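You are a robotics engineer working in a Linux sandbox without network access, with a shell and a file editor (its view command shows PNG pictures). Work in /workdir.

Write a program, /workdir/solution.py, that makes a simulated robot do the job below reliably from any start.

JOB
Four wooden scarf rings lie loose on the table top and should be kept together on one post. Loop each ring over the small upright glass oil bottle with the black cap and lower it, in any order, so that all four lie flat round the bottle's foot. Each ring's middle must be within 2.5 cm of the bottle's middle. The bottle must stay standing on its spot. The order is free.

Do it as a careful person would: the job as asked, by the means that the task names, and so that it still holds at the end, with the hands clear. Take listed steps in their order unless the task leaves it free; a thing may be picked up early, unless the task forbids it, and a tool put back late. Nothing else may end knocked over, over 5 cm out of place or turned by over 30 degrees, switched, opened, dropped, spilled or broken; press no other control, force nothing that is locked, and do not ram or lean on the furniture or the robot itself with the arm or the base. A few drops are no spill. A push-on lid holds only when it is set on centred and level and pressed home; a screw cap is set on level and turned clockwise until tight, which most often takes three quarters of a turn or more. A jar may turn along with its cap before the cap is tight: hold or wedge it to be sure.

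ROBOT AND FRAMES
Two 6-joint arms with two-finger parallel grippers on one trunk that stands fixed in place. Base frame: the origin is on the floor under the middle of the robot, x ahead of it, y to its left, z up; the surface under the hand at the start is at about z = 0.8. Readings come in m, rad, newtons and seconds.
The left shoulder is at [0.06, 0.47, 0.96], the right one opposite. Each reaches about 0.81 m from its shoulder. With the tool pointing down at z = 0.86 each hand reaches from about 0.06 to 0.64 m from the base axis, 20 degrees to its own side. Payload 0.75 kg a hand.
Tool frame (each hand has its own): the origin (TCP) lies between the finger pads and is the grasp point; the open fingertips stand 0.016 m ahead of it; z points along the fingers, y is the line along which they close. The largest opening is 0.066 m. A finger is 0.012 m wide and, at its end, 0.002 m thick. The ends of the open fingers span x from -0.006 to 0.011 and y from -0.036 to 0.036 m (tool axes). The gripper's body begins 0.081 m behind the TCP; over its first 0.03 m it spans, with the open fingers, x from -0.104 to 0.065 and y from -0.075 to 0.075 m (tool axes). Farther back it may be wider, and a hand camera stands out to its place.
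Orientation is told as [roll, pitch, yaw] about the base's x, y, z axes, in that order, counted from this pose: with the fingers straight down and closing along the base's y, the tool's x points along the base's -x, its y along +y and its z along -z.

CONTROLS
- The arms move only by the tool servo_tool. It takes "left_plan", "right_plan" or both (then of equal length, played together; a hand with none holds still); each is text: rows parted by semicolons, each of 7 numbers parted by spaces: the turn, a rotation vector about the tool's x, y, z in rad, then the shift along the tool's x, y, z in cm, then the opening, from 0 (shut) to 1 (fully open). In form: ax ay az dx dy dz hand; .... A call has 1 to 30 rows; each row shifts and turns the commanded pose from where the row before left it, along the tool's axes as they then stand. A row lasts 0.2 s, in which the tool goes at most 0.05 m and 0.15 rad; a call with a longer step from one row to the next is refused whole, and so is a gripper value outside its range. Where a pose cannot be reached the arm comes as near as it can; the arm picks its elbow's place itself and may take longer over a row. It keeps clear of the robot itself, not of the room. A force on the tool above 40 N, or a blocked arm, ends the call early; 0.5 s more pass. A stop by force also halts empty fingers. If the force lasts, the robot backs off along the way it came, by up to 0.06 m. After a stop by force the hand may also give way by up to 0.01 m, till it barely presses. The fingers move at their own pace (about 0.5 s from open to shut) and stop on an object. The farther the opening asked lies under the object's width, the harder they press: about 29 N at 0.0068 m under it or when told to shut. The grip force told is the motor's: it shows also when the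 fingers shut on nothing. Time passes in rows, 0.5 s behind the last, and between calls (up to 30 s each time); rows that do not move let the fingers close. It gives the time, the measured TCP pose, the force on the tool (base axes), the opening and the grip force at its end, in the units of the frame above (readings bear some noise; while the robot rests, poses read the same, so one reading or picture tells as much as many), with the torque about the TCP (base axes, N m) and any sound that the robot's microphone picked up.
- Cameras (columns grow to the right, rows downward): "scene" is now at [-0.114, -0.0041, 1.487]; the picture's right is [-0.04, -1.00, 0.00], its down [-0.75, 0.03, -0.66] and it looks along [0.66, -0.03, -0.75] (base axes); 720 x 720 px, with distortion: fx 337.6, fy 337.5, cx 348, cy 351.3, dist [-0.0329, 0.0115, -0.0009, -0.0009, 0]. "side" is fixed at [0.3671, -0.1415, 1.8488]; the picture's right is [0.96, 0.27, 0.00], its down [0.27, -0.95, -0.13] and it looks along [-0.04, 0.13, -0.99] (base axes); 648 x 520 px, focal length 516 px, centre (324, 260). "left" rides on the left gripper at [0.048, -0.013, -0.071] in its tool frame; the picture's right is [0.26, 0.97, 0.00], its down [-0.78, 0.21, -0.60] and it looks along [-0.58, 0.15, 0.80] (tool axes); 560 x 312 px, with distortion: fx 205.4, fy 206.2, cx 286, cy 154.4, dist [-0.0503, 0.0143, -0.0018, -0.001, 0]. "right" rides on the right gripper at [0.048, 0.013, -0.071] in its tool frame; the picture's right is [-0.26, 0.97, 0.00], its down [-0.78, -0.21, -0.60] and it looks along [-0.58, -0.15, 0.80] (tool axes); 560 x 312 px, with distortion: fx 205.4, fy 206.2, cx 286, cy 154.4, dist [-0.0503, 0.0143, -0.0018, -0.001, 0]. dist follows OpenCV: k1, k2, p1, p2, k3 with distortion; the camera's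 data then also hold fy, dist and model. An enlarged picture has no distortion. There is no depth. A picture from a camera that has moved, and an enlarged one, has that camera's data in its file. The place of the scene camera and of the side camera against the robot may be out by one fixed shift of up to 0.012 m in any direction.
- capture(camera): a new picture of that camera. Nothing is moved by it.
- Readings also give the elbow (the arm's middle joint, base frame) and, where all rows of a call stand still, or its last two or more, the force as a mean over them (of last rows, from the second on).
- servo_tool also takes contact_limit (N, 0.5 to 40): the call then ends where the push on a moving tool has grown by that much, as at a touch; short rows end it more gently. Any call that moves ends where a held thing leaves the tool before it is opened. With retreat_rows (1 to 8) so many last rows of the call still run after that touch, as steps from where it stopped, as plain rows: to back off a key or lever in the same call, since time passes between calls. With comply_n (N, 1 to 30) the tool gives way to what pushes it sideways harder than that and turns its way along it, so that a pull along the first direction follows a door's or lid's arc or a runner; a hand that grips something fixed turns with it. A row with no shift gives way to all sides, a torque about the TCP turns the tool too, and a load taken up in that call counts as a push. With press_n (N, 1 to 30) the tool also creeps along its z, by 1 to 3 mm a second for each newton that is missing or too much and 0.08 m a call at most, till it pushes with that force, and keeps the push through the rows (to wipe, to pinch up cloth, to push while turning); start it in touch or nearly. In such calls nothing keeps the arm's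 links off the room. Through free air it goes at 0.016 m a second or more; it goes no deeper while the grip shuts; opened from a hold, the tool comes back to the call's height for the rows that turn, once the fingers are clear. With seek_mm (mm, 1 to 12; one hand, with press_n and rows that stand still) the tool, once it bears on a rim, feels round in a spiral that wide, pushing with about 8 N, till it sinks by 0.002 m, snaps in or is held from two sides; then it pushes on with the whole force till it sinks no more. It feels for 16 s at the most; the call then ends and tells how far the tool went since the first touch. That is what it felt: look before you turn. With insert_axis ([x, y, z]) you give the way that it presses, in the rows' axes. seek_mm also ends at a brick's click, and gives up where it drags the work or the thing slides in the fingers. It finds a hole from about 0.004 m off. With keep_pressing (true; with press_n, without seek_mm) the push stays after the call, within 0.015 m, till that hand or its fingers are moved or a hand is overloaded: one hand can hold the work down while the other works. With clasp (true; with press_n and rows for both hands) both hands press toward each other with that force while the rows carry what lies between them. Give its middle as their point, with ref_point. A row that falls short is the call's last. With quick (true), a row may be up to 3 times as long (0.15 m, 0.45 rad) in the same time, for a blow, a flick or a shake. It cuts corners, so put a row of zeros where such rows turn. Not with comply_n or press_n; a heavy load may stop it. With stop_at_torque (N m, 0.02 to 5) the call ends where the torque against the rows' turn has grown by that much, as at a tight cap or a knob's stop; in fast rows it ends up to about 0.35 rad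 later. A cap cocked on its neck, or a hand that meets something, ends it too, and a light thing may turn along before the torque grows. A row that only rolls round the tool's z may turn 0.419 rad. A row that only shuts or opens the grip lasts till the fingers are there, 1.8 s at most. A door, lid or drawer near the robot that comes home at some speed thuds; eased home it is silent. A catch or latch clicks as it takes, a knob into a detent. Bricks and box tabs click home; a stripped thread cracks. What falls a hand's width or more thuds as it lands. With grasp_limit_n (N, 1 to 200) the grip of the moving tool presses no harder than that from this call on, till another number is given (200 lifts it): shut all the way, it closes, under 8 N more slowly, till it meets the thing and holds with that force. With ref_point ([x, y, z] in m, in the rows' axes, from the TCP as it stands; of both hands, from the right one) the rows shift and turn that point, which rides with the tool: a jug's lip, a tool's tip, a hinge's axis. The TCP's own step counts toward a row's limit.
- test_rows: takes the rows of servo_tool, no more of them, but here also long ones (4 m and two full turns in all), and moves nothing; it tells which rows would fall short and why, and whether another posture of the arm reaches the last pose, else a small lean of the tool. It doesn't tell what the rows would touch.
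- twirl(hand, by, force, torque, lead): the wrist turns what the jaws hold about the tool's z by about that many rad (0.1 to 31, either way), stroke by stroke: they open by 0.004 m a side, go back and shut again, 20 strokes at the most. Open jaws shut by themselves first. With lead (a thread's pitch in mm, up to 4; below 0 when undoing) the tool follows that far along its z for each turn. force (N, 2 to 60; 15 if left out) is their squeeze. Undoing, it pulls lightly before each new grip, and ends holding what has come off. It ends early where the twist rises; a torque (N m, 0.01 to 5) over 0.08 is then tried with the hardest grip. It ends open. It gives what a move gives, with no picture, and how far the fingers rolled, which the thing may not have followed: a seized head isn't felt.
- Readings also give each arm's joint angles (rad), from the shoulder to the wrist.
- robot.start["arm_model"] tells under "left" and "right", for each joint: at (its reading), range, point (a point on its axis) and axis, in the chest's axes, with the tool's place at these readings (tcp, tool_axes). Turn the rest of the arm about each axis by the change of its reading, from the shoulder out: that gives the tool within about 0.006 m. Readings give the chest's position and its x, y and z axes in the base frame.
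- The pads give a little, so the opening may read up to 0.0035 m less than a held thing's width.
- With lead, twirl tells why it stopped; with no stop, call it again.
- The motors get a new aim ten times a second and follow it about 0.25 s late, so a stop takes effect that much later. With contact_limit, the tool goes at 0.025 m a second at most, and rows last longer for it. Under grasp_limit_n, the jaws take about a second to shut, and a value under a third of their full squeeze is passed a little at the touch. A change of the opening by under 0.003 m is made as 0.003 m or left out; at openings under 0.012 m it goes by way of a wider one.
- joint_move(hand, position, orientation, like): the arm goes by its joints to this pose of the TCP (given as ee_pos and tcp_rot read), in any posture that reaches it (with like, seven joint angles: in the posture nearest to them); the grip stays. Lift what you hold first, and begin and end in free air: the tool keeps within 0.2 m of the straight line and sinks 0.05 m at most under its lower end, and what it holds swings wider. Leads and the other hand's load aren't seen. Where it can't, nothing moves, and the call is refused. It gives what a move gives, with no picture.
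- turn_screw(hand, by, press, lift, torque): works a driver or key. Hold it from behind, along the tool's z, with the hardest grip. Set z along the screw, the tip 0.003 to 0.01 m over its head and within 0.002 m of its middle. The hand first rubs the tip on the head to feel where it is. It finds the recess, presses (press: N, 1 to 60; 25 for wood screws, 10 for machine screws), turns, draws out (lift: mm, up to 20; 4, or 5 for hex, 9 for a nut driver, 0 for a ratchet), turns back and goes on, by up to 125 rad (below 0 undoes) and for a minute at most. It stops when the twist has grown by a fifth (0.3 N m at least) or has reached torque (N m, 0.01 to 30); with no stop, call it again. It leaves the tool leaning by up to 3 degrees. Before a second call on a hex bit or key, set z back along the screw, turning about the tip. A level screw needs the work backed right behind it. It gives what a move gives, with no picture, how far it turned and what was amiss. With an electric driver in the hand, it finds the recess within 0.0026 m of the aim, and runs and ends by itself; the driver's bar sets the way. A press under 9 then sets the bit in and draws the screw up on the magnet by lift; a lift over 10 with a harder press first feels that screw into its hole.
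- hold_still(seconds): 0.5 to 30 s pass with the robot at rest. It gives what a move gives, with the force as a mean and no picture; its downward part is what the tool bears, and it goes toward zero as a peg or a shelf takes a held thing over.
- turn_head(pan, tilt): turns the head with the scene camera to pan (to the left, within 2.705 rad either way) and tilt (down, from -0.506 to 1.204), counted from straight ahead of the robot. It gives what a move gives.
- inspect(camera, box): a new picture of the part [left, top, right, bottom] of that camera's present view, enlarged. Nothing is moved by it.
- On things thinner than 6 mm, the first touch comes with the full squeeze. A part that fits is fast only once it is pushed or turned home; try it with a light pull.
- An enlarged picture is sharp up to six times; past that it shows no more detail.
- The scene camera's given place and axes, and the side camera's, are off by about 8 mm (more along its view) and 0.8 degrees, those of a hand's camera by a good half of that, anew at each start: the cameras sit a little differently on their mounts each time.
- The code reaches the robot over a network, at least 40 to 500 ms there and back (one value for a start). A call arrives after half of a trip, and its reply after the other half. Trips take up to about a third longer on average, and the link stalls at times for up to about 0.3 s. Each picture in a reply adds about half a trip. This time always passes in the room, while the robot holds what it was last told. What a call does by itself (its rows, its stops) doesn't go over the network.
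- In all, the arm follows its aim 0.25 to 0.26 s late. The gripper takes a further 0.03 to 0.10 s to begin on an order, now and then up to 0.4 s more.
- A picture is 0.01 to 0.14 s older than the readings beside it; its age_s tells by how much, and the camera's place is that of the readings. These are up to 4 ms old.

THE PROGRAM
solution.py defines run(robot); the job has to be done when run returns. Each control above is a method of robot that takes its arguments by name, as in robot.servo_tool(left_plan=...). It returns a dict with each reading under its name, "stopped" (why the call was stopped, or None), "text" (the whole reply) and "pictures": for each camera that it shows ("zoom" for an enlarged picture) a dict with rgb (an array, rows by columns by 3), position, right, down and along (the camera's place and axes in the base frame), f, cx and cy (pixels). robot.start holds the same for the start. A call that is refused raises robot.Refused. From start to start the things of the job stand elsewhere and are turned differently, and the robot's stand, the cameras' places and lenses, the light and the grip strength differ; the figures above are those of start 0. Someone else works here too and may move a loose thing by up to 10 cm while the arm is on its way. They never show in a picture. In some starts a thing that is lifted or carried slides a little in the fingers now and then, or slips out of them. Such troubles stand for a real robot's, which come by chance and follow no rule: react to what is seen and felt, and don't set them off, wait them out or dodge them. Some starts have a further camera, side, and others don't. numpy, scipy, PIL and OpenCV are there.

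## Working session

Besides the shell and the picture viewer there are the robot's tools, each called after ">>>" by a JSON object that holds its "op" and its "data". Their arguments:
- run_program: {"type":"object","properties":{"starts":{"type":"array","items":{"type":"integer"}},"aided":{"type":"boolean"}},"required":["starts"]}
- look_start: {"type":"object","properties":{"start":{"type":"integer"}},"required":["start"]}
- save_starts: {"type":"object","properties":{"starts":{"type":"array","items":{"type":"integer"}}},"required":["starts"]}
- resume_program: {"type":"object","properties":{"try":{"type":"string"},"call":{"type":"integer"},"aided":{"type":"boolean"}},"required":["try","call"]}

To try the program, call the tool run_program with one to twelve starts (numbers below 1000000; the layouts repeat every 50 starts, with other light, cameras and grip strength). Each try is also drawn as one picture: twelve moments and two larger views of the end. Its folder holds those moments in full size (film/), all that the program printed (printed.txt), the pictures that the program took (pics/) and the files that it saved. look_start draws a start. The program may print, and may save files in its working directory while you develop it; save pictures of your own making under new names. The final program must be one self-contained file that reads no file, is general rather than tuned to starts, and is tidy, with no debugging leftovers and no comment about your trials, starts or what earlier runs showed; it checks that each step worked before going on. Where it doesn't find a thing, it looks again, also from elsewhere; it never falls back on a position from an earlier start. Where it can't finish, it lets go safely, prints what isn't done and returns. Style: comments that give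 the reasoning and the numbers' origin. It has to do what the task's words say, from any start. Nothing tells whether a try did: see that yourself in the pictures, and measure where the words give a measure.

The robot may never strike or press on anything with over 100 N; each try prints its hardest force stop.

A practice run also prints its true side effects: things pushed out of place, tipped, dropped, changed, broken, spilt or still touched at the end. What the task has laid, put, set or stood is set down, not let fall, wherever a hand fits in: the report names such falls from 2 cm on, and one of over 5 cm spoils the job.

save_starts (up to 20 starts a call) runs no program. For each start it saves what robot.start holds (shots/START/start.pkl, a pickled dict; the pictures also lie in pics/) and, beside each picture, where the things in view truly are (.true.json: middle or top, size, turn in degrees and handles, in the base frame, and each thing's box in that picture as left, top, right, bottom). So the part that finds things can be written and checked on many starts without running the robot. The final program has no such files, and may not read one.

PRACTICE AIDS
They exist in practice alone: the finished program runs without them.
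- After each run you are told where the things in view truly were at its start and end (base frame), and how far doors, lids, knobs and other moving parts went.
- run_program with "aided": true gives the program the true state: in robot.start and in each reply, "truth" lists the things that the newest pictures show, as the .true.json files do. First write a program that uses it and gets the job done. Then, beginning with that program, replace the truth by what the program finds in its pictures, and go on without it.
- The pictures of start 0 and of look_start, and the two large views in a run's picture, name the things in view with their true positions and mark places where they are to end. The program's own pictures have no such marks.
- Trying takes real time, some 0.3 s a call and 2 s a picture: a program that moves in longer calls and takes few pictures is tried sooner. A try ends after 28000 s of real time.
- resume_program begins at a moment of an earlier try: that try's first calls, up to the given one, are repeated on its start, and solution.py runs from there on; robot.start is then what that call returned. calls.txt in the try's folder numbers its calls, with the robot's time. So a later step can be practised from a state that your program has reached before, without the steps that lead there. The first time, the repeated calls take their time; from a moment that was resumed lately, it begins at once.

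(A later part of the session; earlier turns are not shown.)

```bash
cd /workdir; cat dev/core.py
```

```text
import cv2
import numpy as np
from scipy.spatial.transform import Rotation

UP = np.array([0.0, 0.0, 1.0])
TABLE_Z = 0.8
RING_R = 0.0278
RING_FLAT = RING_R * np.cos(np.pi / 12)
TUBE_R = 0.0035
BOTTLE_R, BOTTLE_H = 0.0164, 0.083
LABEL_Z = (0.0042, 0.0375)
CAP_R, CAP_Z, CAP_ROUNDING = 0.0116, (0.0631, 0.0805), 0.0023
FULL_OPENING = 0.066
TIP = np.array([0.0045, 0.0, 0.0155])
TOOL_DOWN = np.diag([-1.0, 1.0, -1.0])


def unit(v):
    return v / np.maximum(np.linalg.norm(v, axis=-1, keepdims=True), 1e-12)


def turn(vector):
    return Rotation.from_rotvec(vector).as_matrix()


def turn_vector(matrix):
    return Rotation.from_matrix(matrix).as_rotvec()


def level(v):
    return np.asarray(v) * [1.0, 1.0, 0.0]


def heading(angle):
    return np.array([np.cos(angle), np.sin(angle), 0.0])


def slope(axis):
    return np.arccos(np.clip(abs(axis[2]), 0.0, 1.0))


class View:
    def __init__(self, picture, eye=None, axes=None):
        self.rgb = picture["rgb"].astype(np.float32)
        self.eye = np.array(picture["position"], float) if eye is None else eye
        self.axes = np.c_[picture["right"], picture["down"], picture["along"]] if axes is None else axes
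        self.focal = np.array([picture["f"], picture.get("fy", picture["f"])])
        self.centre = np.array([picture["cx"], picture["cy"]]) - 0.5
        self.dist = np.array(picture.get("dist", np.zeros(5)))
        self.hidden = np.zeros(self.rgb.shape[:2], np.uint8)

    def project(self, points):
        local = (np.asarray(points) - self.eye) @ self.axes
        depth = np.maximum(local[..., 2], 1e-3)
        x, y = local[..., 0] / depth, local[..., 1] / depth
        k1, k2, p1, p2, k3 = self.dist
        r2 = np.minimum(x * x + y * y, 4.0)
        gain = 1 + r2 * (k1 + r2 * (k2 + r2 * k3))
        bent = [x * gain + 2 * p1 * x * y + p2 * (r2 + 2 * x * x),
                y * gain + 2 * p2 * x * y + p1 * (r2 + 2 * y * y)]
        return np.stack(bent, -1) * self.focal + self.centre

    def sample(self, image, points):
        pixels = self.project(points).astype(np.float32)
        return cv2.remap(image, pixels[..., 0], pixels[..., 1], cv2.INTER_LINEAR,
                         borderMode=cv2.BORDER_CONSTANT, borderValue=(np.nan,) * 4)

    def hide(self, points):
        outline = cv2.convexHull(np.clip(self.project(points), -5000, 5000).astype(np.int32))
        cv2.fillConvexPoly(self.hidden, outline, 1)

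    def hide_ring(self, centre, axes):
        blob = (TUBE_R + 0.001) * np.array([heading(k * np.pi / 4) for k in range(8)]) @ self.axes.T
        corners = centre + RING_CORNERS @ axes.T
        for a, b in zip(corners, corners[1:]):
            self.hide(np.r_[a + blob, b + blob])

    def masked(self, image):
        return np.where(self.hidden > 0, np.nan, image).astype(np.float32)

    def brightness(self):
        return self.masked(cv2.GaussianBlur(self.rgb.mean(2), (0, 0), 0.8))

    def warmth(self, around):
        rgb = cv2.GaussianBlur(self.rgb, (0, 0), 0.8)
        angles = np.linspace(0, 2 * np.pi, 60, endpoint=False)
        spots = around + np.array([[r * heading(a) for a in angles] for r in (0.04, 0.06, 0.08, 0.11)])
        red, blue = (self.sample(self.masked(rgb[..., c]), spots).ravel() for c in (0, 2))
        seen = np.isfinite(red)
        if seen.sum() < 20:
            red, blue = rgb[..., 0].ravel(), rgb[..., 2].ravel()
        else:
            red, blue = red[seen], blue[seen]
        lit = red >= 0.8 * np.median(red)
        ratio = np.median(red[lit] / (blue[lit] + 1))
        return self.masked((rgb[..., 0] - ratio * rgb[..., 2]) / (np.median(red[lit]) + 1))

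    def box_around(self, points):
        height, width = self.hidden.shape
        pixels = self.project(points)
        low = np.clip(pixels.min(0), 0, [width - 40, height - 40])
        high = np.clip(pixels.max(0), low + 40, [width, height])
        return [int(v) for v in (*low, *high)]


STEP = 0.00025


def profiles(view, image, points, normals, half_steps):
    offsets = np.arange(-half_steps, half_steps + 1) * STEP
    return view.sample(image, points[:, None] + normals[:, None] * offsets[:, None])


def rises(profile, span):
    windows = np.lib.stride_tricks.sliding_window_view(profile, span, axis=1).mean(2)
    return windows[:, span + 1:] - windows[:, :-span - 1]


def best_offsets(scores):
    reach = scores.shape[1] // 2
    known = np.isfinite(scores)
    scores = np.where(known, scores, 0.0)
    best = scores.argmax(1)
    rows = np.arange(len(scores))
    before, after = np.maximum(best - 1, 0), np.minimum(best + 1, 2 * reach)
    peak, left, right = scores[rows, best], scores[rows, before], scores[rows, after]
    inside = (np.abs(best - reach) < reach) & known[rows, before] & known[rows, after]
    fine = 0.5 * (right - left) / np.maximum(2 * peak - left - right, 1e-9)
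    return (best - reach + fine) * STEP, peak * inside, known[:, reach]


class Fit:
    def __init__(self, origin, axes, doubt, match=0.0, seen=0.0):
        self.origin, self.axes, self.doubt, self.match, self.seen = origin, axes, doubt, match, seen

    def good(self, match, seen):
        return self.match >= match and self.seen >= seen

    def merit(self):
        return self.match * self.seen


def doubt_of(across, height, tilt, yaw):
    return np.diag(np.square([across, across, height, tilt, tilt, yaw]))


EDGE_NOISE = 0.0007


def fit_pose(measure, guess, reaches):
    origin, axes = guess.origin, guess.axes
    stiffness = EDGE_NOISE ** 2 * np.linalg.inv(guess.doubt)
    for reach in reaches:
        points, normals, offsets, weights, in_view = measure(origin, axes, int(round(reach / STEP)))
        design = np.c_[normals, np.cross(points - origin, normals)]
        drift = np.r_[origin - guess.origin, turn_vector(axes @ guess.axes.T)]
        change = np.zeros(6)
        for _ in range(6):
            misses = offsets - design @ change
            trust = weights / (1 + (4 * misses / reach) ** 2)
            firmness = design.T @ (design * trust[:, None]) + stiffness
            change = np.linalg.solve(firmness, design.T @ (trust * offsets) - stiffness @ drift)
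        origin, axes = origin + change[:3], turn(change[3:]) @ axes
    agree = (weights > 0.3) * np.exp(-(misses / 0.0008) ** 2)
    fit = Fit(origin, axes, EDGE_NOISE ** 2 * np.linalg.inv(firmness), agree.sum() / max(in_view.sum(), 1), in_view.mean())
    fit.debug = (points + normals * offsets[:, None], agree, in_view)
    return fit


RING_CORNERS = RING_R * np.array([heading(k * np.pi / 6) for k in range(13)])
RING_SIDES = np.diff(RING_CORNERS, axis=0)
RING_POINTS = np.concatenate([RING_CORNERS[:-1] + part * RING_SIDES for part in (0.14, 0.38, 0.62, 0.86)])
RING_TANGENTS = np.tile(unit(RING_SIDES), (4, 1))
RING_FLATS = unit(RING_CORNERS[:-1] + 0.5 * RING_SIDES)


def fit_ring(view, warmth, guess, reaches=(0.008, 0.005, 0.003, 0.002, 0.002)):
    half, span = int(round(TUBE_R / STEP)), 7

    def measure(origin, rotation, reach):
        points = origin + RING_POINTS @ rotation.T
        across = unit(np.cross(RING_TANGENTS @ rotation.T, points - view.eye))
        rise = rises(profiles(view, warmth, points, across, reach + half + span), span)
        scores = np.sqrt(np.maximum(rise[:, :-2 * half], 0) * np.maximum(-rise[:, 2 * half:], 0))
        offsets, strength, in_view = best_offsets(scores)
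        usual = max(np.percentile(strength[in_view], 75) if in_view.any() else 0.0, 0.1)
        return points, across, offsets, np.clip(1.6 * strength / usual - 0.4, 0, 1), in_view

    return fit_pose(measure, guess, reaches)


def table_grid(centre, half_x, half_y):
    x, y = np.meshgrid(np.arange(-half_x, half_x + 1), np.arange(-half_y, half_y + 1), indexing="ij")
    return centre + 0.001 * np.dstack([x, y, 0 * x])


def peaks(scores, grid, count, apart):
    scores = np.nan_to_num(scores)
    found = []
    for _ in range(count):
        at = np.unravel_index(scores.argmax(), scores.shape)
        if scores[at] <= 0:
            break
        found.append((grid[at], scores[at]))
        scores[np.linalg.norm(grid - grid[at], axis=2) < apart] = 0
    return found


def find_rings(view, centre, half_x, half_y, count, doubt):
    warmth = view.warmth(centre)
    grid = table_grid(centre, half_x + 40, half_y + 40)
    top_view = np.nan_to_num(view.sample(warmth, grid))
    off_line = np.abs(np.hypot(*np.mgrid[-40:41, -40:41]) - 1000 * RING_FLAT)
    on, beside = off_line < 4, (off_line > 6) & (off_line < 11)
    scores = cv2.filter2D(np.clip(top_view, -0.1, 0.5), -1, np.float32(on / on.sum() - beside / beside.sum()))
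    rings = []
    for spot, score in peaks(scores[40:-40, 40:-40], grid[40:-40, 40:-40], count, 0.02):
        if score > 0.03:
            tries = [fit_ring(view, warmth, Fit(spot, turn(UP * yaw), doubt)) for yaw in np.radians([0, 10, 20])]
            rings.append(max(tries, key=Fit.merit))
    return rings


def bottle_outline(eye, foot, axes):
    local_eye = (eye - foot) @ axes
    facing, distance = np.arctan2(local_eye[1], local_eye[0]), np.hypot(*local_eye[:2])
    cap_rim, label_rim = (np.arccos(min(radius / max(distance, 1e-6), 0.9)) for radius in (CAP_R, BOTTLE_R))
    edges = []

    def sides(radius, rim, heights, sign):
        for out in (heading(facing + rim), heading(facing - rim)):
            edges.extend((radius * out + height * UP, UP, out, sign, 0.0) for height in heights)

    def arc(radius, height, angles, out, sign, rounding=0.0):
        edges.extend((radius * heading(facing + a) + height * UP, heading(facing + a + np.pi / 2), out, sign, rounding)
                     for a in angles)

    arc(CAP_R - CAP_ROUNDING, CAP_Z[1] - CAP_ROUNDING, np.linspace(cap_rim, 2 * np.pi - cap_rim, 18), UP, 1, CAP_ROUNDING)
    sides(CAP_R, cap_rim, np.linspace(CAP_Z[0] + 0.002, CAP_Z[1] - 0.004, 6), 1)
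    arc(CAP_R, CAP_Z[0], np.linspace(-0.9, 0.9, 10) * cap_rim, -UP, 1)
    arc(BOTTLE_R, LABEL_Z[1], np.linspace(-0.85, 0.85, 14) * label_rim, UP, -1)
    sides(BOTTLE_R, label_rim, np.linspace(LABEL_Z[0] + 0.004, LABEL_Z[1] - 0.004, 6), 0)
    arc(BOTTLE_R, LABEL_Z[0], np.linspace(-0.9, 0.9, 8) * label_rim, -UP, -1)
    points, tangents, outward, signs, roundings = (np.array(column) for column in zip(*edges))
    normals = unit(np.cross(tangents, points - local_eye))
    normals *= np.sign((normals * (outward + 0.1 * unit(level(points)))).sum(1))[:, None]
    return foot + (points + normals * roundings[:, None]) @ axes.T, normals @ axes.T, signs


def fit_bottle(view, image, guess, reaches=(0.003, 0.002, 0.0015, 0.0015)):
    def measure(origin, rotation, reach):
        points, normals, signs = bottle_outline(view.eye, origin, rotation)
        profile = profiles(view, image, points, normals, reach + 3)
        rise = rises(profile / (np.nan_to_num(profile, nan=128).mean(1, keepdims=True) + 8), 3)
        offsets, strength, in_view = best_offsets(np.where(signs[:, None] == 0, np.abs(rise), signs[:, None] * rise))
        return points, normals, offsets, np.clip(strength / 0.2 - 0.2, 0, 1), in_view

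    return fit_pose(measure, guess, reaches)


def bottle_image(view, around):
    rings = np.nan_to_num(view.warmth(around)) > 0.25
    rings = cv2.dilate(cv2.morphologyEx(rings.astype(np.uint8), cv2.MORPH_OPEN, np.ones((3, 3))), np.ones((5, 5)))
    return np.where(rings > 0, np.nan, view.brightness()).astype(np.float32)


def bottle_spots(view, near, half_x, half_y):
    blue = view.masked(np.log(cv2.GaussianBlur(view.rgb[..., 2], (0, 0), 0.8) + 8))
    feet = table_grid(near, half_x, half_y)[::2, ::2]
    front = unit(level(view.eye - feet))
    side = np.cross(UP, front)

    def shade(height, spots):
        values = np.array([view.sample(blue, feet + height * UP + a * front + b * side) for a, b in spots])
        return np.nansum(values, 0) / np.where(np.isfinite(values).any(0), np.isfinite(values).sum(0), np.nan)

    cap = shade(0.072, [(0, -0.007), (0, 0.007), (0.007, 0), (-0.007, 0)])
    beside_cap = shade(0.072, [(0, -0.019), (0, 0.019), (-0.025, 0)])
    round_front = BOTTLE_R * np.array([heading(a)[:2] for a in (-0.9, -0.3, 0.3, 0.9)])
    label, glass = shade(0.031, round_front), shade(0.044, round_front)
    scores = np.sqrt(np.maximum(beside_cap - cap, 0) * np.maximum(label - glass, 0))
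    return [foot for foot, _ in peaks(scores, feet, 4, 0.006)]


def find_bottle(view, near, half, doubt):
    image = bottle_image(view, near)
    fits = [fit_bottle(view, image, Fit(foot, np.eye(3), doubt), (0.006, 0.004, 0.003, 0.002, 0.0015, 0.0015))
            for foot in [near] + bottle_spots(view, near, half, half)]
    return max(fits, key=Fit.merit)


def finger_outline(opening):
    points, tangents = [], []
    for side in (-1, 1):
        near = np.array([0.0097, side * opening / 2, TIP[2]])
        far = np.array([-0.0006, side * (opening / 2 - 0.0002), TIP[2]])
        back = near + 0.03 * np.array([0.204, side * 0.43, -1])
        face = far + 0.03 * np.array([-0.33, side * 0.084, -1])
        for a, b, parts in ((back, near, np.linspace(0, 0.88, 12)), (near, far, np.linspace(0.25, 0.75, 6)),
                            (far, face, np.linspace(0.1, 1, 12))):
            points += list(a + parts[:, None] * (b - a))
            tangents += [side * unit(b - a)] * len(parts)
    return np.array(points), np.array(tangents)


def fit_fingers(view, opening):
    image = np.log(view.brightness() + 8)
    outline, tangents = finger_outline(opening)
    outward = unit(np.cross(outline - view.eye, tangents))
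    across = np.arange(-0.014, 0.0141, 0.001)
    shifts = np.stack(np.meshgrid(across, across, np.arange(-0.018, 0.0181, 0.003)), -1).reshape(-1, 3) @ view.axes.T
    moved = outline + shifts[:, None]
    contrast = view.sample(image, moved + 0.001 * outward) - view.sample(image, moved - 0.001 * outward)
    shift = shifts[np.clip(np.nan_to_num(contrast), -0.4, 0.4).mean(1).argmax()]
    image = np.exp(image)
    image /= np.median(image)

    def measure(origin, rotation, reach):
        points = origin + (outline - view.eye) @ rotation.T
        normals = unit(np.cross(points - view.eye, tangents @ rotation.T))
        offsets, strength, in_view = best_offsets(rises(profiles(view, image, points, normals, reach + 3), 3))
        return points, normals, offsets, np.clip(strength / 0.1, 0, 1), in_view

    return fit_pose(measure, Fit(view.eye + shift, np.eye(3), doubt_of(0.02, 0.02, 0.02, 0.02)), (0.003, 0.002, 0.001, 0.001))


FINGER_SECTIONS = ((0.000, -0.0015, 0.0105, -0.0008, 0.0012),
                   (0.042, -0.0160, 0.0200, 0.0020, 0.0195),
                   (0.052, -0.0200, 0.0300, 0.0020, 0.0270),
                   (0.072, -0.0280, 0.0320, 0.0040, 0.0300))


def finger_pieces(opening):
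    for side in (-1, 1):
        cuts = [[(x, side * (opening / 2 + y), TIP[2] - back) for x in (x0, x1) for y in (y0, y1)]
                for back, x0, x1, y0, y1 in FINGER_SECTIONS]
        for lower, upper in zip(cuts, cuts[1:]):
            yield np.array(lower + upper)


def rows_between(first, second):
    spin, shift = turn_vector(first[1].T @ second[1]), (second[0] - first[0]) @ first[1]
    count = int(max(np.linalg.norm(spin) / 0.145, np.linalg.norm(shift) / 0.048)) + 1
    return [np.r_[spin, 100 * shift @ turn(spin * k / count)] / count for k in range(count)]


class Arm:
    JOINTS = [0, 1, 3, 4, 5, 6]

    def __init__(self, robot, name):
        self.robot, self.name = robot, name
        start = robot.start
        model = start["arm_model"][name]
        chest, chest_axes = np.array(start["chest position"]), np.array(start["chest axes"])
        self.home_joints = np.array(model["at"])[self.JOINTS]
        self.limits = np.array(model["range"])[self.JOINTS]
        self.pivots = chest + np.array(model["point"])[self.JOINTS] @ chest_axes
        self.hinges = unit(np.array(model["axis"])[self.JOINTS] @ chest_axes)
        self.home_tcp = chest + np.array(model["tcp"]) @ chest_axes
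        self.home_axes = turn(turn_vector((np.array(model["tool_axes"]) @ chest_axes).T))
        self.shoulder = self.pivots[1]
        self.side = np.sign(self.shoulder[1])
        self.skew = np.eye(3)
        self.play = np.zeros(6)
        self.read(start)
        self.asked_opening = FULL_OPENING
        self.lens = start["pictures"][name]
        view = View(self.lens)
        self.given_mount = ((view.eye - self.tcp) @ self.read_axes, self.read_axes.T @ view.axes)
        self.mount, self.calibrated = self.given_mount, False
        self.calibrate(self.lens)

    def read(self, reply):
        self.reply = reply
        self.tcp = np.array(reply[self.name + "_ee_pos"])
        self.read_axes = Rotation.from_euler("xyz", reply[self.name + "_tcp_rot"]).as_matrix() @ TOOL_DOWN
        self.opening = reply[self.name + "_grip_width"]
        self.joints = self.solve(self.tcp, self.read_axes, np.array(reply[self.name + "_joint angles"])[self.JOINTS])[0]

    @property
    def axes(self):
        return self.skew @ self.read_axes

    @property
    def tip(self):
        return self.tcp + self.axes @ TIP

    def forward(self, joints):
        rotation, shift, pivots, hinges = np.eye(3), np.zeros(3), [], []
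        steps = turn(self.hinges * (joints - self.home_joints)[:, None])
        for pivot, hinge, step in zip(self.pivots, self.hinges, steps):
            pivots.append(rotation @ pivot + shift)
            hinges.append(rotation @ hinge)
            shift = shift + rotation @ (pivot - step @ pivot)
            rotation = rotation @ step
        tcp = rotation @ self.home_tcp + shift
        return tcp, rotation @ self.home_axes, np.c_[np.cross(hinges, tcp - np.array(pivots)), hinges].T

    def solve(self, tcp, axes, joints):
        for _ in range(40):
            at, turned, jacobian = self.forward(joints)
            error = np.r_[tcp - at, turn_vector(axes @ turned.T)]
            if np.abs(error).max() < 1e-5:
                return joints, True
            step = np.linalg.solve(jacobian.T @ jacobian + 1e-6 * np.eye(6), jacobian.T @ error)
            joints = np.clip(joints + step * min(1.0, 0.4 / np.abs(step).max()), *self.limits.T)
        return joints, False

    def posture(self, tip, axes):
        outward = unit(level(tip - self.shoulder))
        waist = np.arctan2(-self.side * outward[1], outward[0])
        inward = level(axes[:, 1]) * -self.side
        roll = np.pi / 2 + self.side * np.arctan2(np.cross(outward, inward)[2], outward @ inward)
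        roll = (roll + np.pi) % (2 * np.pi) - np.pi
        return self.solve(tip - axes @ TIP, self.skew.T @ axes, np.array([waist, 0.2, 1.6, 0.0, 1.0, roll]))

    def leaning(self, inward, lean):
        z = inward * np.sin(lean) - UP * np.cos(lean)
        y = -self.side * (inward * np.cos(lean) + UP * np.sin(lean))
        return np.c_[np.cross(y, z), y, z]

    @staticmethod
    def dead_band(joints):
        low = [-0.0022, -0.012 - 0.030 * max(0.0, np.sin(joints[1])), -0.007, 0, -0.003, 0]
        return np.array(low), np.array([0.0022, 0.014, 0.007, 0, 0.003, 0])

    def move(self, tip=None, axes=None, opening=None, pace=0.025, rest=2, far=False, **options):
        tip = self.tip if tip is None else tip
        axes = self.axes if axes is None else axes
        if opening is not None:
            self.asked_opening = opening
        goal_tcp, goal_axes = tip - axes @ TIP, self.skew.T @ axes
        goal = self.posture(tip, axes)[0] if far else self.solve(goal_tcp, goal_axes, self.joints)[0]
        count = int(np.ceil(max(np.linalg.norm(goal_tcp - self.tcp) / pace,
                                np.linalg.norm(turn_vector(self.read_axes.T @ goal_axes)) / 0.1,
                                np.abs(goal - self.joints).max() / 0.12, 1)))
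        start = joints = self.joints
        play = self.play
        commands = [self.forward(joints + play)[:2]]
        for part in np.arange(1, count + 1) / count:
            guess = self.joints + part * (goal - self.joints)
            ahead = self.solve(self.tcp + part * (goal_tcp - self.tcp), self.forward(guess)[1], guess)[0]
            low, high = self.dead_band(ahead)
            change = (ahead - joints) * count
            wanted = np.where(change > 0.0012, high, np.where(change < -0.0012, low, np.clip(play, low, high)))
            if np.abs(wanted - play).max() > 0.01:
                commands.append(self.forward(joints + wanted)[:2])
            joints, play = ahead, wanted
            commands.append(self.forward(joints + play)[:2])
        rows = [row for pair in zip(commands, commands[1:]) for row in rows_between(*pair)]
        stopped = self.send(rows + [np.zeros(6)] * rest, **options)
        sliding = (self.joints - start) * play > 0.0015 * np.abs(play)
        self.play = np.where(sliding, play, np.clip(joints + play - self.joints, *self.dead_band(self.joints)))
        if stopped:
            self.play = np.zeros(6)
        return stopped

    def send(self, rows, **options):
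        hand = self.asked_opening / FULL_OPENING
        lines = [" ".join(f"{v:.5f}" for v in (*row, hand)) for row in rows]
        for first in range(0, len(lines), 30):
            plan = {self.name + "_plan": "; ".join(lines[first:first + 30])}
            self.read(self.robot.servo_tool(**plan, **options))
            if self.reply["stopped"]:
                break
        return self.reply["stopped"]

    def grip(self, opening):
        self.asked_opening = opening
        return self.send([np.zeros(6)] * 3)

    def calibrate(self, picture):
        eye, axes = self.given_mount
        fit = fit_fingers(View(picture, eye, axes), self.opening)
        if fit.good(0.75, 0.9):
            self.mount = (eye + (eye - fit.origin) @ fit.axes, fit.axes.T @ axes)
            self.calibrated = True
        return fit

    def view(self, picture):
        view = View(picture, self.tcp + self.axes @ self.mount[0], self.axes @ self.mount[1])
        for piece in finger_pieces(self.opening):
            view.hide(self.tcp + piece @ self.axes.T)
        return view

    def look(self, at=None, size=0.0):
        if at is None:
            return self.view(self.robot.capture(camera=self.name)["pictures"][self.name])
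        whole = self.view(self.lens)
        corners = np.reshape(at, (-1, 1, 3)) + size * np.r_[whole.axes.T[:2], -whole.axes.T[:2]]
        box = whole.box_around(corners.reshape(-1, 3))
        return self.view(self.robot.inspect(camera=self.name, box=box)["pictures"]["zoom"])

    def trim(self, fit):
        correction = turn(np.cross(fit.axes[:, 2], UP))
        self.skew = correction @ self.skew
        fit.origin = self.tcp + correction @ (fit.origin - self.tcp)
        fit.axes = correction @ fit.axes


class BottleTrack:
    def __init__(self, arm, fit):
        self.arm = arm
        self.take(fit)

    def take(self, fit):
        arm = self.arm
        arm.skew = fit.axes.T @ arm.skew
        self.foot, self.doubt, self.seen_from = arm.tcp + (fit.origin - arm.tcp) @ fit.axes, fit.doubt, arm.tcp

    def update(self, view):
        way = self.arm.tcp - self.seen_from
        carry = np.eye(6)
        carry[:3, 3:] = np.cross(np.eye(3), way)
        wander = 0.0004 + 0.01 * np.linalg.norm(way)
        guess = Fit(self.foot, np.eye(3), carry @ self.doubt @ carry.T + doubt_of(wander, wander, 0.003, 0.003))
        fit = fit_bottle(view, bottle_image(view, self.foot), guess)
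        if fit.good(0.5, 0.15):
            self.take(fit)
        return fit
```

```bash
cd /workdir; cat dev/job.py; cat dev/rec.py; cat dev/views.py; ls runs
```

```text
RINGS = 4
PICK_LEAN = np.radians(15)
PLACE_LEANS = np.radians([24, 28, 32])
PICK_OPENING, RELEASE_OPENING = 0.018, 0.012
CARRY_Z = TABLE_Z + BOTTLE_H + 0.035
AREA = (np.array([0.45, 0.0, TABLE_Z]), 300, 540)
HAND_BOXES = [((-0.104, -0.075, -0.25), (0.075, 0.075, -0.06)), ((-0.028, -0.04, -0.06), (0.032, 0.04, -0.03)),
              ((-0.016, -0.028, -0.03), (0.02, 0.028, -0.005)), ((-0.008, -0.018, -0.005), (0.015, 0.018, TIP[2]))]


class Setback(Exception):
    pass


def at_height(point, z):
    return level(point) + z * UP


def gap(a, b):
    return np.linalg.norm(level(a - b))


def hand_clearance(tip, axes, foot):
    points = (foot + np.outer([0.02, 0.045, 0.07], UP) - tip) @ axes + TIP
    return min(np.linalg.norm(points - np.clip(points, *box), axis=1).min() for box in HAND_BOXES) - BOTTLE_R


def comfort(arm, tip, axes):
    margins = []
    for z in (TABLE_Z, CARRY_Z):
        joints, reached = arm.posture(at_height(tip, z), axes)
        if not reached:
            return -1.0
        margins += [(joints[2] - 0.55) / 2, joints[4] - 0.1, *(joints - arm.limits[:, 0]), *(arm.limits[:, 1] - joints)]
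    return min(margins)


def plan_pick(arm, centre, directions, feet):
    towards = unit(level(centre - arm.shoulder))
    options = []
    for inward in directions:
        axes, tube = arm.leaning(inward, PICK_LEAN), centre - RING_FLAT * inward
        room = min(hand_clearance(tube + rise * UP, axes, foot) for rise in (0, 0.02, 0.04, 0.06) for foot in feet)
        ease = comfort(arm, tube, axes) if room > 0.003 else -1.0
        if ease > 0:
            options.append((min(ease, 0.2) + 20 * min(room, 0.035) + 0.2 * inward @ towards, inward))
    return max(options, key=lambda option: option[0], default=(None, None))


def plan_place(arm, foot):
    towards = unit(level(foot - arm.shoulder))
    for lean in PLACE_LEANS:
        axes = arm.leaning(towards, lean)
        if comfort(arm, foot - RING_FLAT * towards, axes) > 0:
            return axes
    return None


def rise(arm):
    if arm.tip[2] < CARRY_Z - 0.012:
        arm.move(at_height(arm.tip, CARRY_Z))


def park(arm):
    rise(arm)
    arm.move(arm.shoulder + [0.32, 0.0, 0.07], arm.leaning(heading(0.0), PICK_LEAN), pace=0.04, far=True)


class Scene:
    def __init__(self, robot):
        self.robot = robot
        self.foot, self.rings = None, []
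        self.errors = []

    def error(self):
        return np.median(self.errors, axis=0) if self.errors else np.zeros(3)

    def zoom(self, whole, at):
        box = whole.box_around(at + 0.08 * np.r_[whole.axes.T[:2], -whole.axes.T[:2]])
        return View(self.robot.inspect(camera="scene", box=box)["pictures"]["zoom"])

    def survey(self):
        whole = View(self.robot.capture(camera="scene")["pictures"]["scene"])
        known = [] if self.foot is None else [self.foot]
        self.foot, self.rings = None, []
        for spot in known + bottle_spots(whole, *AREA):
            fit = find_bottle(self.zoom(whole, spot + 0.04 * UP), spot, 30, doubt_of(0.02, 0.001, 0.01, 0.001))
            print('  scene bottle', fit.origin.round(4), round(fit.match, 2), round(fit.seen, 2))  # dev
            if fit.good(0.45, 0.5):
                self.foot = fit.origin
                break
        doubt = doubt_of(0.01, 0.001, 0.05, 0.2)
        for ring in find_rings(whole, AREA[0] + TUBE_R * UP, *AREA[1:], RINGS + 4, doubt):
            if self.foot is not None and gap(ring.origin, self.foot) < 0.03:
                continue
            if 0.15 < ring.match < 0.7:
                closer = find_rings(self.zoom(whole, ring.origin), ring.origin, 10, 10, 1, doubt)
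                print('  scene ring zoomed', ring.origin.round(4), round(ring.match, 2), [round(r.match, 2) for r in closer])  # dev
                ring = max(closer + [ring], key=Fit.merit)
            if ring.good(0.5, 0.5) and all(gap(ring.origin, other) > 0.01 for other in self.rings):
                print('  scene ring', ring.origin.round(4), round(ring.match, 2), round(ring.seen, 2))  # dev
                self.rings.append(ring.origin)


class Held:
    def __init__(self, arm, ring):
        self.arm = arm
        self.note(ring)

    def note(self, ring):
        self.offset, self.turned = (ring.origin - self.arm.tip) @ self.arm.axes, self.arm.axes.T @ ring.axes

    def pose(self):
        return self.arm.tip + self.arm.axes @ self.offset, self.arm.axes @ self.turned

    def move(self, tip, axes=None, **options):
        stopped = self.arm.move(tip, axes, **options)
        if not holds(self.arm):
            raise Setback("the ring slipped out of the fingers")
        return stopped

    def look(self):
        view = self.arm.look()
        centre, axes = self.pose()
        fit = fit_ring(view, view.warmth(at_height(centre, TABLE_Z)), Fit(centre, axes, doubt_of(0.004, 0.004, 0.1, 0.1)))
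        print('  held', self.arm.opening, (self.offset * 1000).round(1), ((fit.origin - centre) @ self.arm.axes * 1000).round(1), np.degrees(turn_vector(axes.T @ fit.axes)).round(1), round(fit.match, 2), round(fit.seen, 2))  # dev
        self.seen = fit.good(0.85, 0.25)
        if self.seen:
            self.note(fit)
        view.hide_ring(*self.pose())
        return view


def holds(arm):
    return arm.asked_opening == 0 and 0.003 < arm.opening < 0.012


def pick(arm, scene, seen_at, inward):
    centre = seen_at + scene.error()
    arm.move(at_height(centre - RING_FLAT * inward, CARRY_Z), arm.leaning(inward, PICK_LEAN), PICK_OPENING,
             pace=0.04, far=True)
    rings = [r for r in find_rings(arm.look(), centre, 45, 45, 2, doubt_of(0.02, 0.02, 0.08, 0.2)) if r.good(0.6, 0.4)]
    if not rings:
        raise Setback("the ring is not where it was seen")
    ring = min(rings, key=lambda r: gap(r.origin, centre))
    feet = [scene.foot + scene.error(), scene.foot + ring.origin - seen_at]
    inward = plan_pick(arm, ring.origin, unit(level(RING_FLATS @ ring.axes.T)), feet)[1]
    if inward is None:
        raise Setback("the ring cannot be reached from here")
    for height in (0.06, 0.025, 0.009, 0.009, 0.009, None):
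        flats = unit(level(RING_FLATS @ ring.axes.T))
        inward = flats[(flats @ inward).argmax()]
        axes, tube = arm.leaning(inward, PICK_LEAN), ring.origin - RING_FLAT * inward
        off = (tube - arm.tip) @ axes
        print('  ring', ring.origin.round(4), round(ring.match, 2), round(ring.seen, 2), (off * 1000).round(1))  # dev
        if off[2] < 0.014 and np.hypot(*off[:2]) < 0.003:
            break
        if height is None:
            raise Setback("the fingers do not come to rest over the ring")
        arm.move(tube - axes[:, 2] * min(height, 0.025) + UP * max(height - 0.025, 0), axes, pace=0.02)
        view = arm.look()
        ring = fit_ring(view, view.warmth(ring.origin), Fit(ring.origin, ring.axes, doubt_of(0.01, 0.01, 0.05, 0.2)))
        if not ring.good(0.6, 0.3):
            raise Setback("the ring was moved")
        arm.trim(ring)
    scene.errors.append(ring.origin - seen_at)
    arm.move(tube + axes[:, 2] * 0.003, axes, pace=0.004)
    arm.asked_opening = 0.0
    arm.send([np.r_[0, 0, 0, -0.15 * arm.axes[2]]] + [np.zeros(6)] * 4)
    held = Held(arm, ring)
    held.table_z = ring.origin[2] - TUBE_R
    held.move(at_height(arm.tip, CARRY_Z))
    held.look()
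    return held


def release(arm):
    arm.grip(RELEASE_OPENING)
    arm.move(arm.tip - 0.03 * arm.axes[:, 2], pace=0.01)
    rise(arm)


def place(arm, held, scene, axes, below):
    foot = scene.foot + scene.error()
    towards = unit(level(axes[:, 2]))
    for aside in (0.01 * towards - 0.022 * axes[:, 0], -0.04 * towards, -0.16 * towards + 0.02 * axes[:, 0]):
        held.move(at_height(foot + aside - axes @ held.offset, CARRY_Z), axes, pace=0.03, far=True)
        fit = find_bottle(held.look(), foot, 60, doubt_of(0.02, 0.01, 0.03, 0.06))
        print('  found', fit.origin.round(4), round(fit.match, 2), round(fit.seen, 2))  # dev
        if fit.good(0.55, 0.4):
            break
    else:
        raise Setback("the bottle is not where it was seen")
    bottle = BottleTrack(arm, fit)
    seat = (2 * below + 1) * TUBE_R
    for height in (0.112, 0.096, 0.066, max(0.04, seat + 0.02), seat + 0.010):
        for _ in range(3):
            held.move(at_height(bottle.foot - axes @ held.offset, bottle.foot[2] + height - 0.003), axes, pace=0.012)
            fit = bottle.update(held.look())
            off = held.pose()[0] - bottle.foot
            print('  bottle', bottle.foot.round(4), round(fit.match, 2), round(fit.seen, 2), 'ring off', (off * 1000).round(1))  # dev
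            if gap(off, 0) < 0.004 or height > 0.1:
                break
    held.move(at_height(bottle.foot - axes @ held.offset, bottle.foot[2] + seat - 0.001), axes, pace=0.005)
    print('  release at', ((held.pose()[0] - bottle.foot) * 1000).round(1), ((arm.tip - bottle.foot) * 1000).round(1))  # dev
    release(arm)
    view = arm.look()
    fit = bottle.update(view)
    tries = [fit_ring(view, view.warmth(bottle.foot), Fit(bottle.foot + seat * UP, turn(UP * yaw), doubt_of(0.004, 0.003, 0.1, 0.2))) for yaw in np.radians([0, 10, 20])]
    top = max(tries, key=Fit.merit)
    print('  after', round(fit.match, 2), 'top', ((top.origin - bottle.foot) * 1000).round(1), np.degrees(slope(top.axes[:, 2])).round(1), round(top.match, 2), round(top.seen, 2))  # dev


def set_down(arm, held, scene):
    foot = scene.foot + scene.error()
    spots = [foot - reach * heading(angle) for reach in (0.13, 0.17) for angle in np.linspace(-0.8, 0.8, 9)]
    options = []
    for spot in spots:
        inward = unit(level(spot - arm.shoulder))
        axes = arm.leaning(inward, PICK_LEAN)
        if comfort(arm, spot - RING_FLAT * inward, axes) > 0 and hand_clearance(spot - RING_FLAT * inward, axes, foot) > 0.03:
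            room = min([0.11] + [gap(spot, ring + scene.error()) for ring in scene.rings])
            options.append((room - 0.1 * abs(spot[1]), spot, axes))
    _, spot, axes = max(options, key=lambda option: option[0])
    rise(arm)
    tip = spot - axes @ held.offset
    held.move(at_height(tip, CARRY_Z), axes, pace=0.03, far=True)
    held.move(at_height(tip, held.table_z + 0.025), axes)
    held.move(at_height(tip, held.table_z + 0.012), axes, pace=0.006)
    held.move(at_height(tip, held.table_z + 0.001), axes, pace=0.004)
    release(arm)


def choose(arms, scene):
    options = []
    foot = scene.foot + scene.error()
    for arm in arms:
        axes = plan_place(arm, foot)
        for ring in scene.rings:
            merit, inward = plan_pick(arm, ring + scene.error(), RING_FLATS, [foot])
            if inward is not None:
                options.append((merit - gap(ring, arm.shoulder) - (axes is None), arm, ring, inward, axes))
    return max(options, key=lambda option: option[0])[1:] if options else None


def run(robot):
    arms = [Arm(robot, name) for name in ("left", "right")]
    for arm in arms:
        arm.asked_opening = PICK_OPENING
        park(arm)
    robot.turn_head(pan=0.0, tilt=0.85)
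    scene = Scene(robot)
    for _ in range(14):
        scene.survey()
        if not scene.rings or scene.foot is None:
            break
        choice = choose(arms, scene)
        if choice is None:
            print('no arm')
            break
        arm, ring, inward, axes = choice
        print('== ring', ring.round(3), arm.name, axes is not None)  # dev
        held = None
        try:
            held = pick(arm, scene, ring, inward)
            if axes is None:
                set_down(arm, held, scene)
            else:
                place(arm, held, scene, axes, max(RINGS - len(scene.rings), 0))
        except Setback as setback:
            print("Setback:", setback)
            if holds(arm) and held:
                set_down(arm, held, scene)
        park(arm)


# ---- development only: recorder ----
import pickle as _pickle, traceback as _tb
_LOG = []
_ARMS = {}


class _Recorder:
    def __init__(self, robot):
        self._r = robot
        self.start = robot.start
        self.Refused = robot.Refused

    def __getattr__(self, name):
        f = getattr(self._r, name)

        def call(**kw):
            r = f(**kw)
            _LOG.append(dict(kind='call', name=name, kw=kw, r=r))
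            return r
        return call


_view0 = Arm.view
def _view(self, picture):
    v = _view0(self, picture)
    if picture is not self.lens:
        _LOG.append(dict(kind='view', h=self.name, pic=picture, eye=v.eye, axes=v.axes, tcp=self.tcp, tool=self.axes,
                         read_axes=self.read_axes, opening=self.opening, mount=self.mount, hidden=v.hidden, clock=self.reply['clock']))
    return v
Arm.view = _view

_move0 = Arm.move
def _move(self, tip=None, axes=None, *a, **kw):
    t = self.tip if tip is None else np.array(tip)
    R = self.axes if axes is None else axes
    s = _move0(self, tip, axes, *a, **kw)
    print(f"   {self.reply['clock']:6.1f} {self.name} to {t.round(4)} err {((self.tip - t) * 1000).round(1)} "
          f"{np.degrees(turn_vector(self.axes @ R.T)).round(1)} q {self.joints.round(2)} F {self.reply[self.name + '_wrist_force']} w {self.opening} {(s or '')[:90]}")
    return s
Arm.move = _move

_run0 = run
def run(robot):
    np.set_printoptions(suppress=True, linewidth=200)
    import builtins, io
    _out = io.StringIO(); _p = builtins.print
    def quiet(*a, **k):
        _p(*a, **k, file=_out)
        if str(a[0])[:1] != ' ':
            _p(*a, **k)
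    globals()['print'] = quiet
    try:
        _run0(_Recorder(robot))
    except Exception:
        _tb.print_exc()
        print(_tb.format_exc())
    try:
        r = robot.capture(camera='scene')
        for t in r.get('truth') or []:
            if 'ring' in t['name'] or 'bottle' in t['name']:
                print('TRUE', t['name'], t['centre'], t['tilt'])
    except Exception:
        print(_tb.format_exc())
    _pickle.dump(dict(start=robot.start, log=_LOG), open('log.pkl', 'wb'))
    open('full.txt', 'w').write(_out.getvalue())
import pickle,sys,cv2,numpy as np
L=pickle.load(open(sys.argv[1]+'/log.pkl','rb'))['log']
P=[l for l in L if l['kind']=='view']
sel=eval(sys.argv[2]) if len(sys.argv)>2 else range(len(P))
ims=[]
for i in sel:
    if i>=len(P): break
    l=P[i]; im=l['pic']['rgb'][...,::-1].copy()
    if im.shape[:2]!=(312,560):
        o=np.zeros((312,560,3),np.uint8); s=min(312/im.shape[0],560/im.shape[1]); r=cv2.resize(im,None,fx=s,fy=s,interpolation=cv2.INTER_AREA); o[:r.shape[0],:r.shape[1]]=r; im=o
    cv2.putText(im,f"{i} {l['h']} {l['clock']}",(5,20),0,0.6,(0,255,255),2); ims.append(im)
while len(ims)%3: ims.append(ims[0]*0)
cv2.imwrite('dev/m1.png',np.vstack([np.hstack(ims[k:k+3]) for k in range(0,len(ims),3)]))
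print(len(P))
003_start0
004_start0
005_start0
005_start2
006_start1
006_start11
006_start5
007_start0
008_start0
009_start2
009_start3
010_start0
010_start1
010_start2
010_start3
011_start10
011_start11
011_start4
011_start5
011_start6
011_start7
011_start8
011_start9
```

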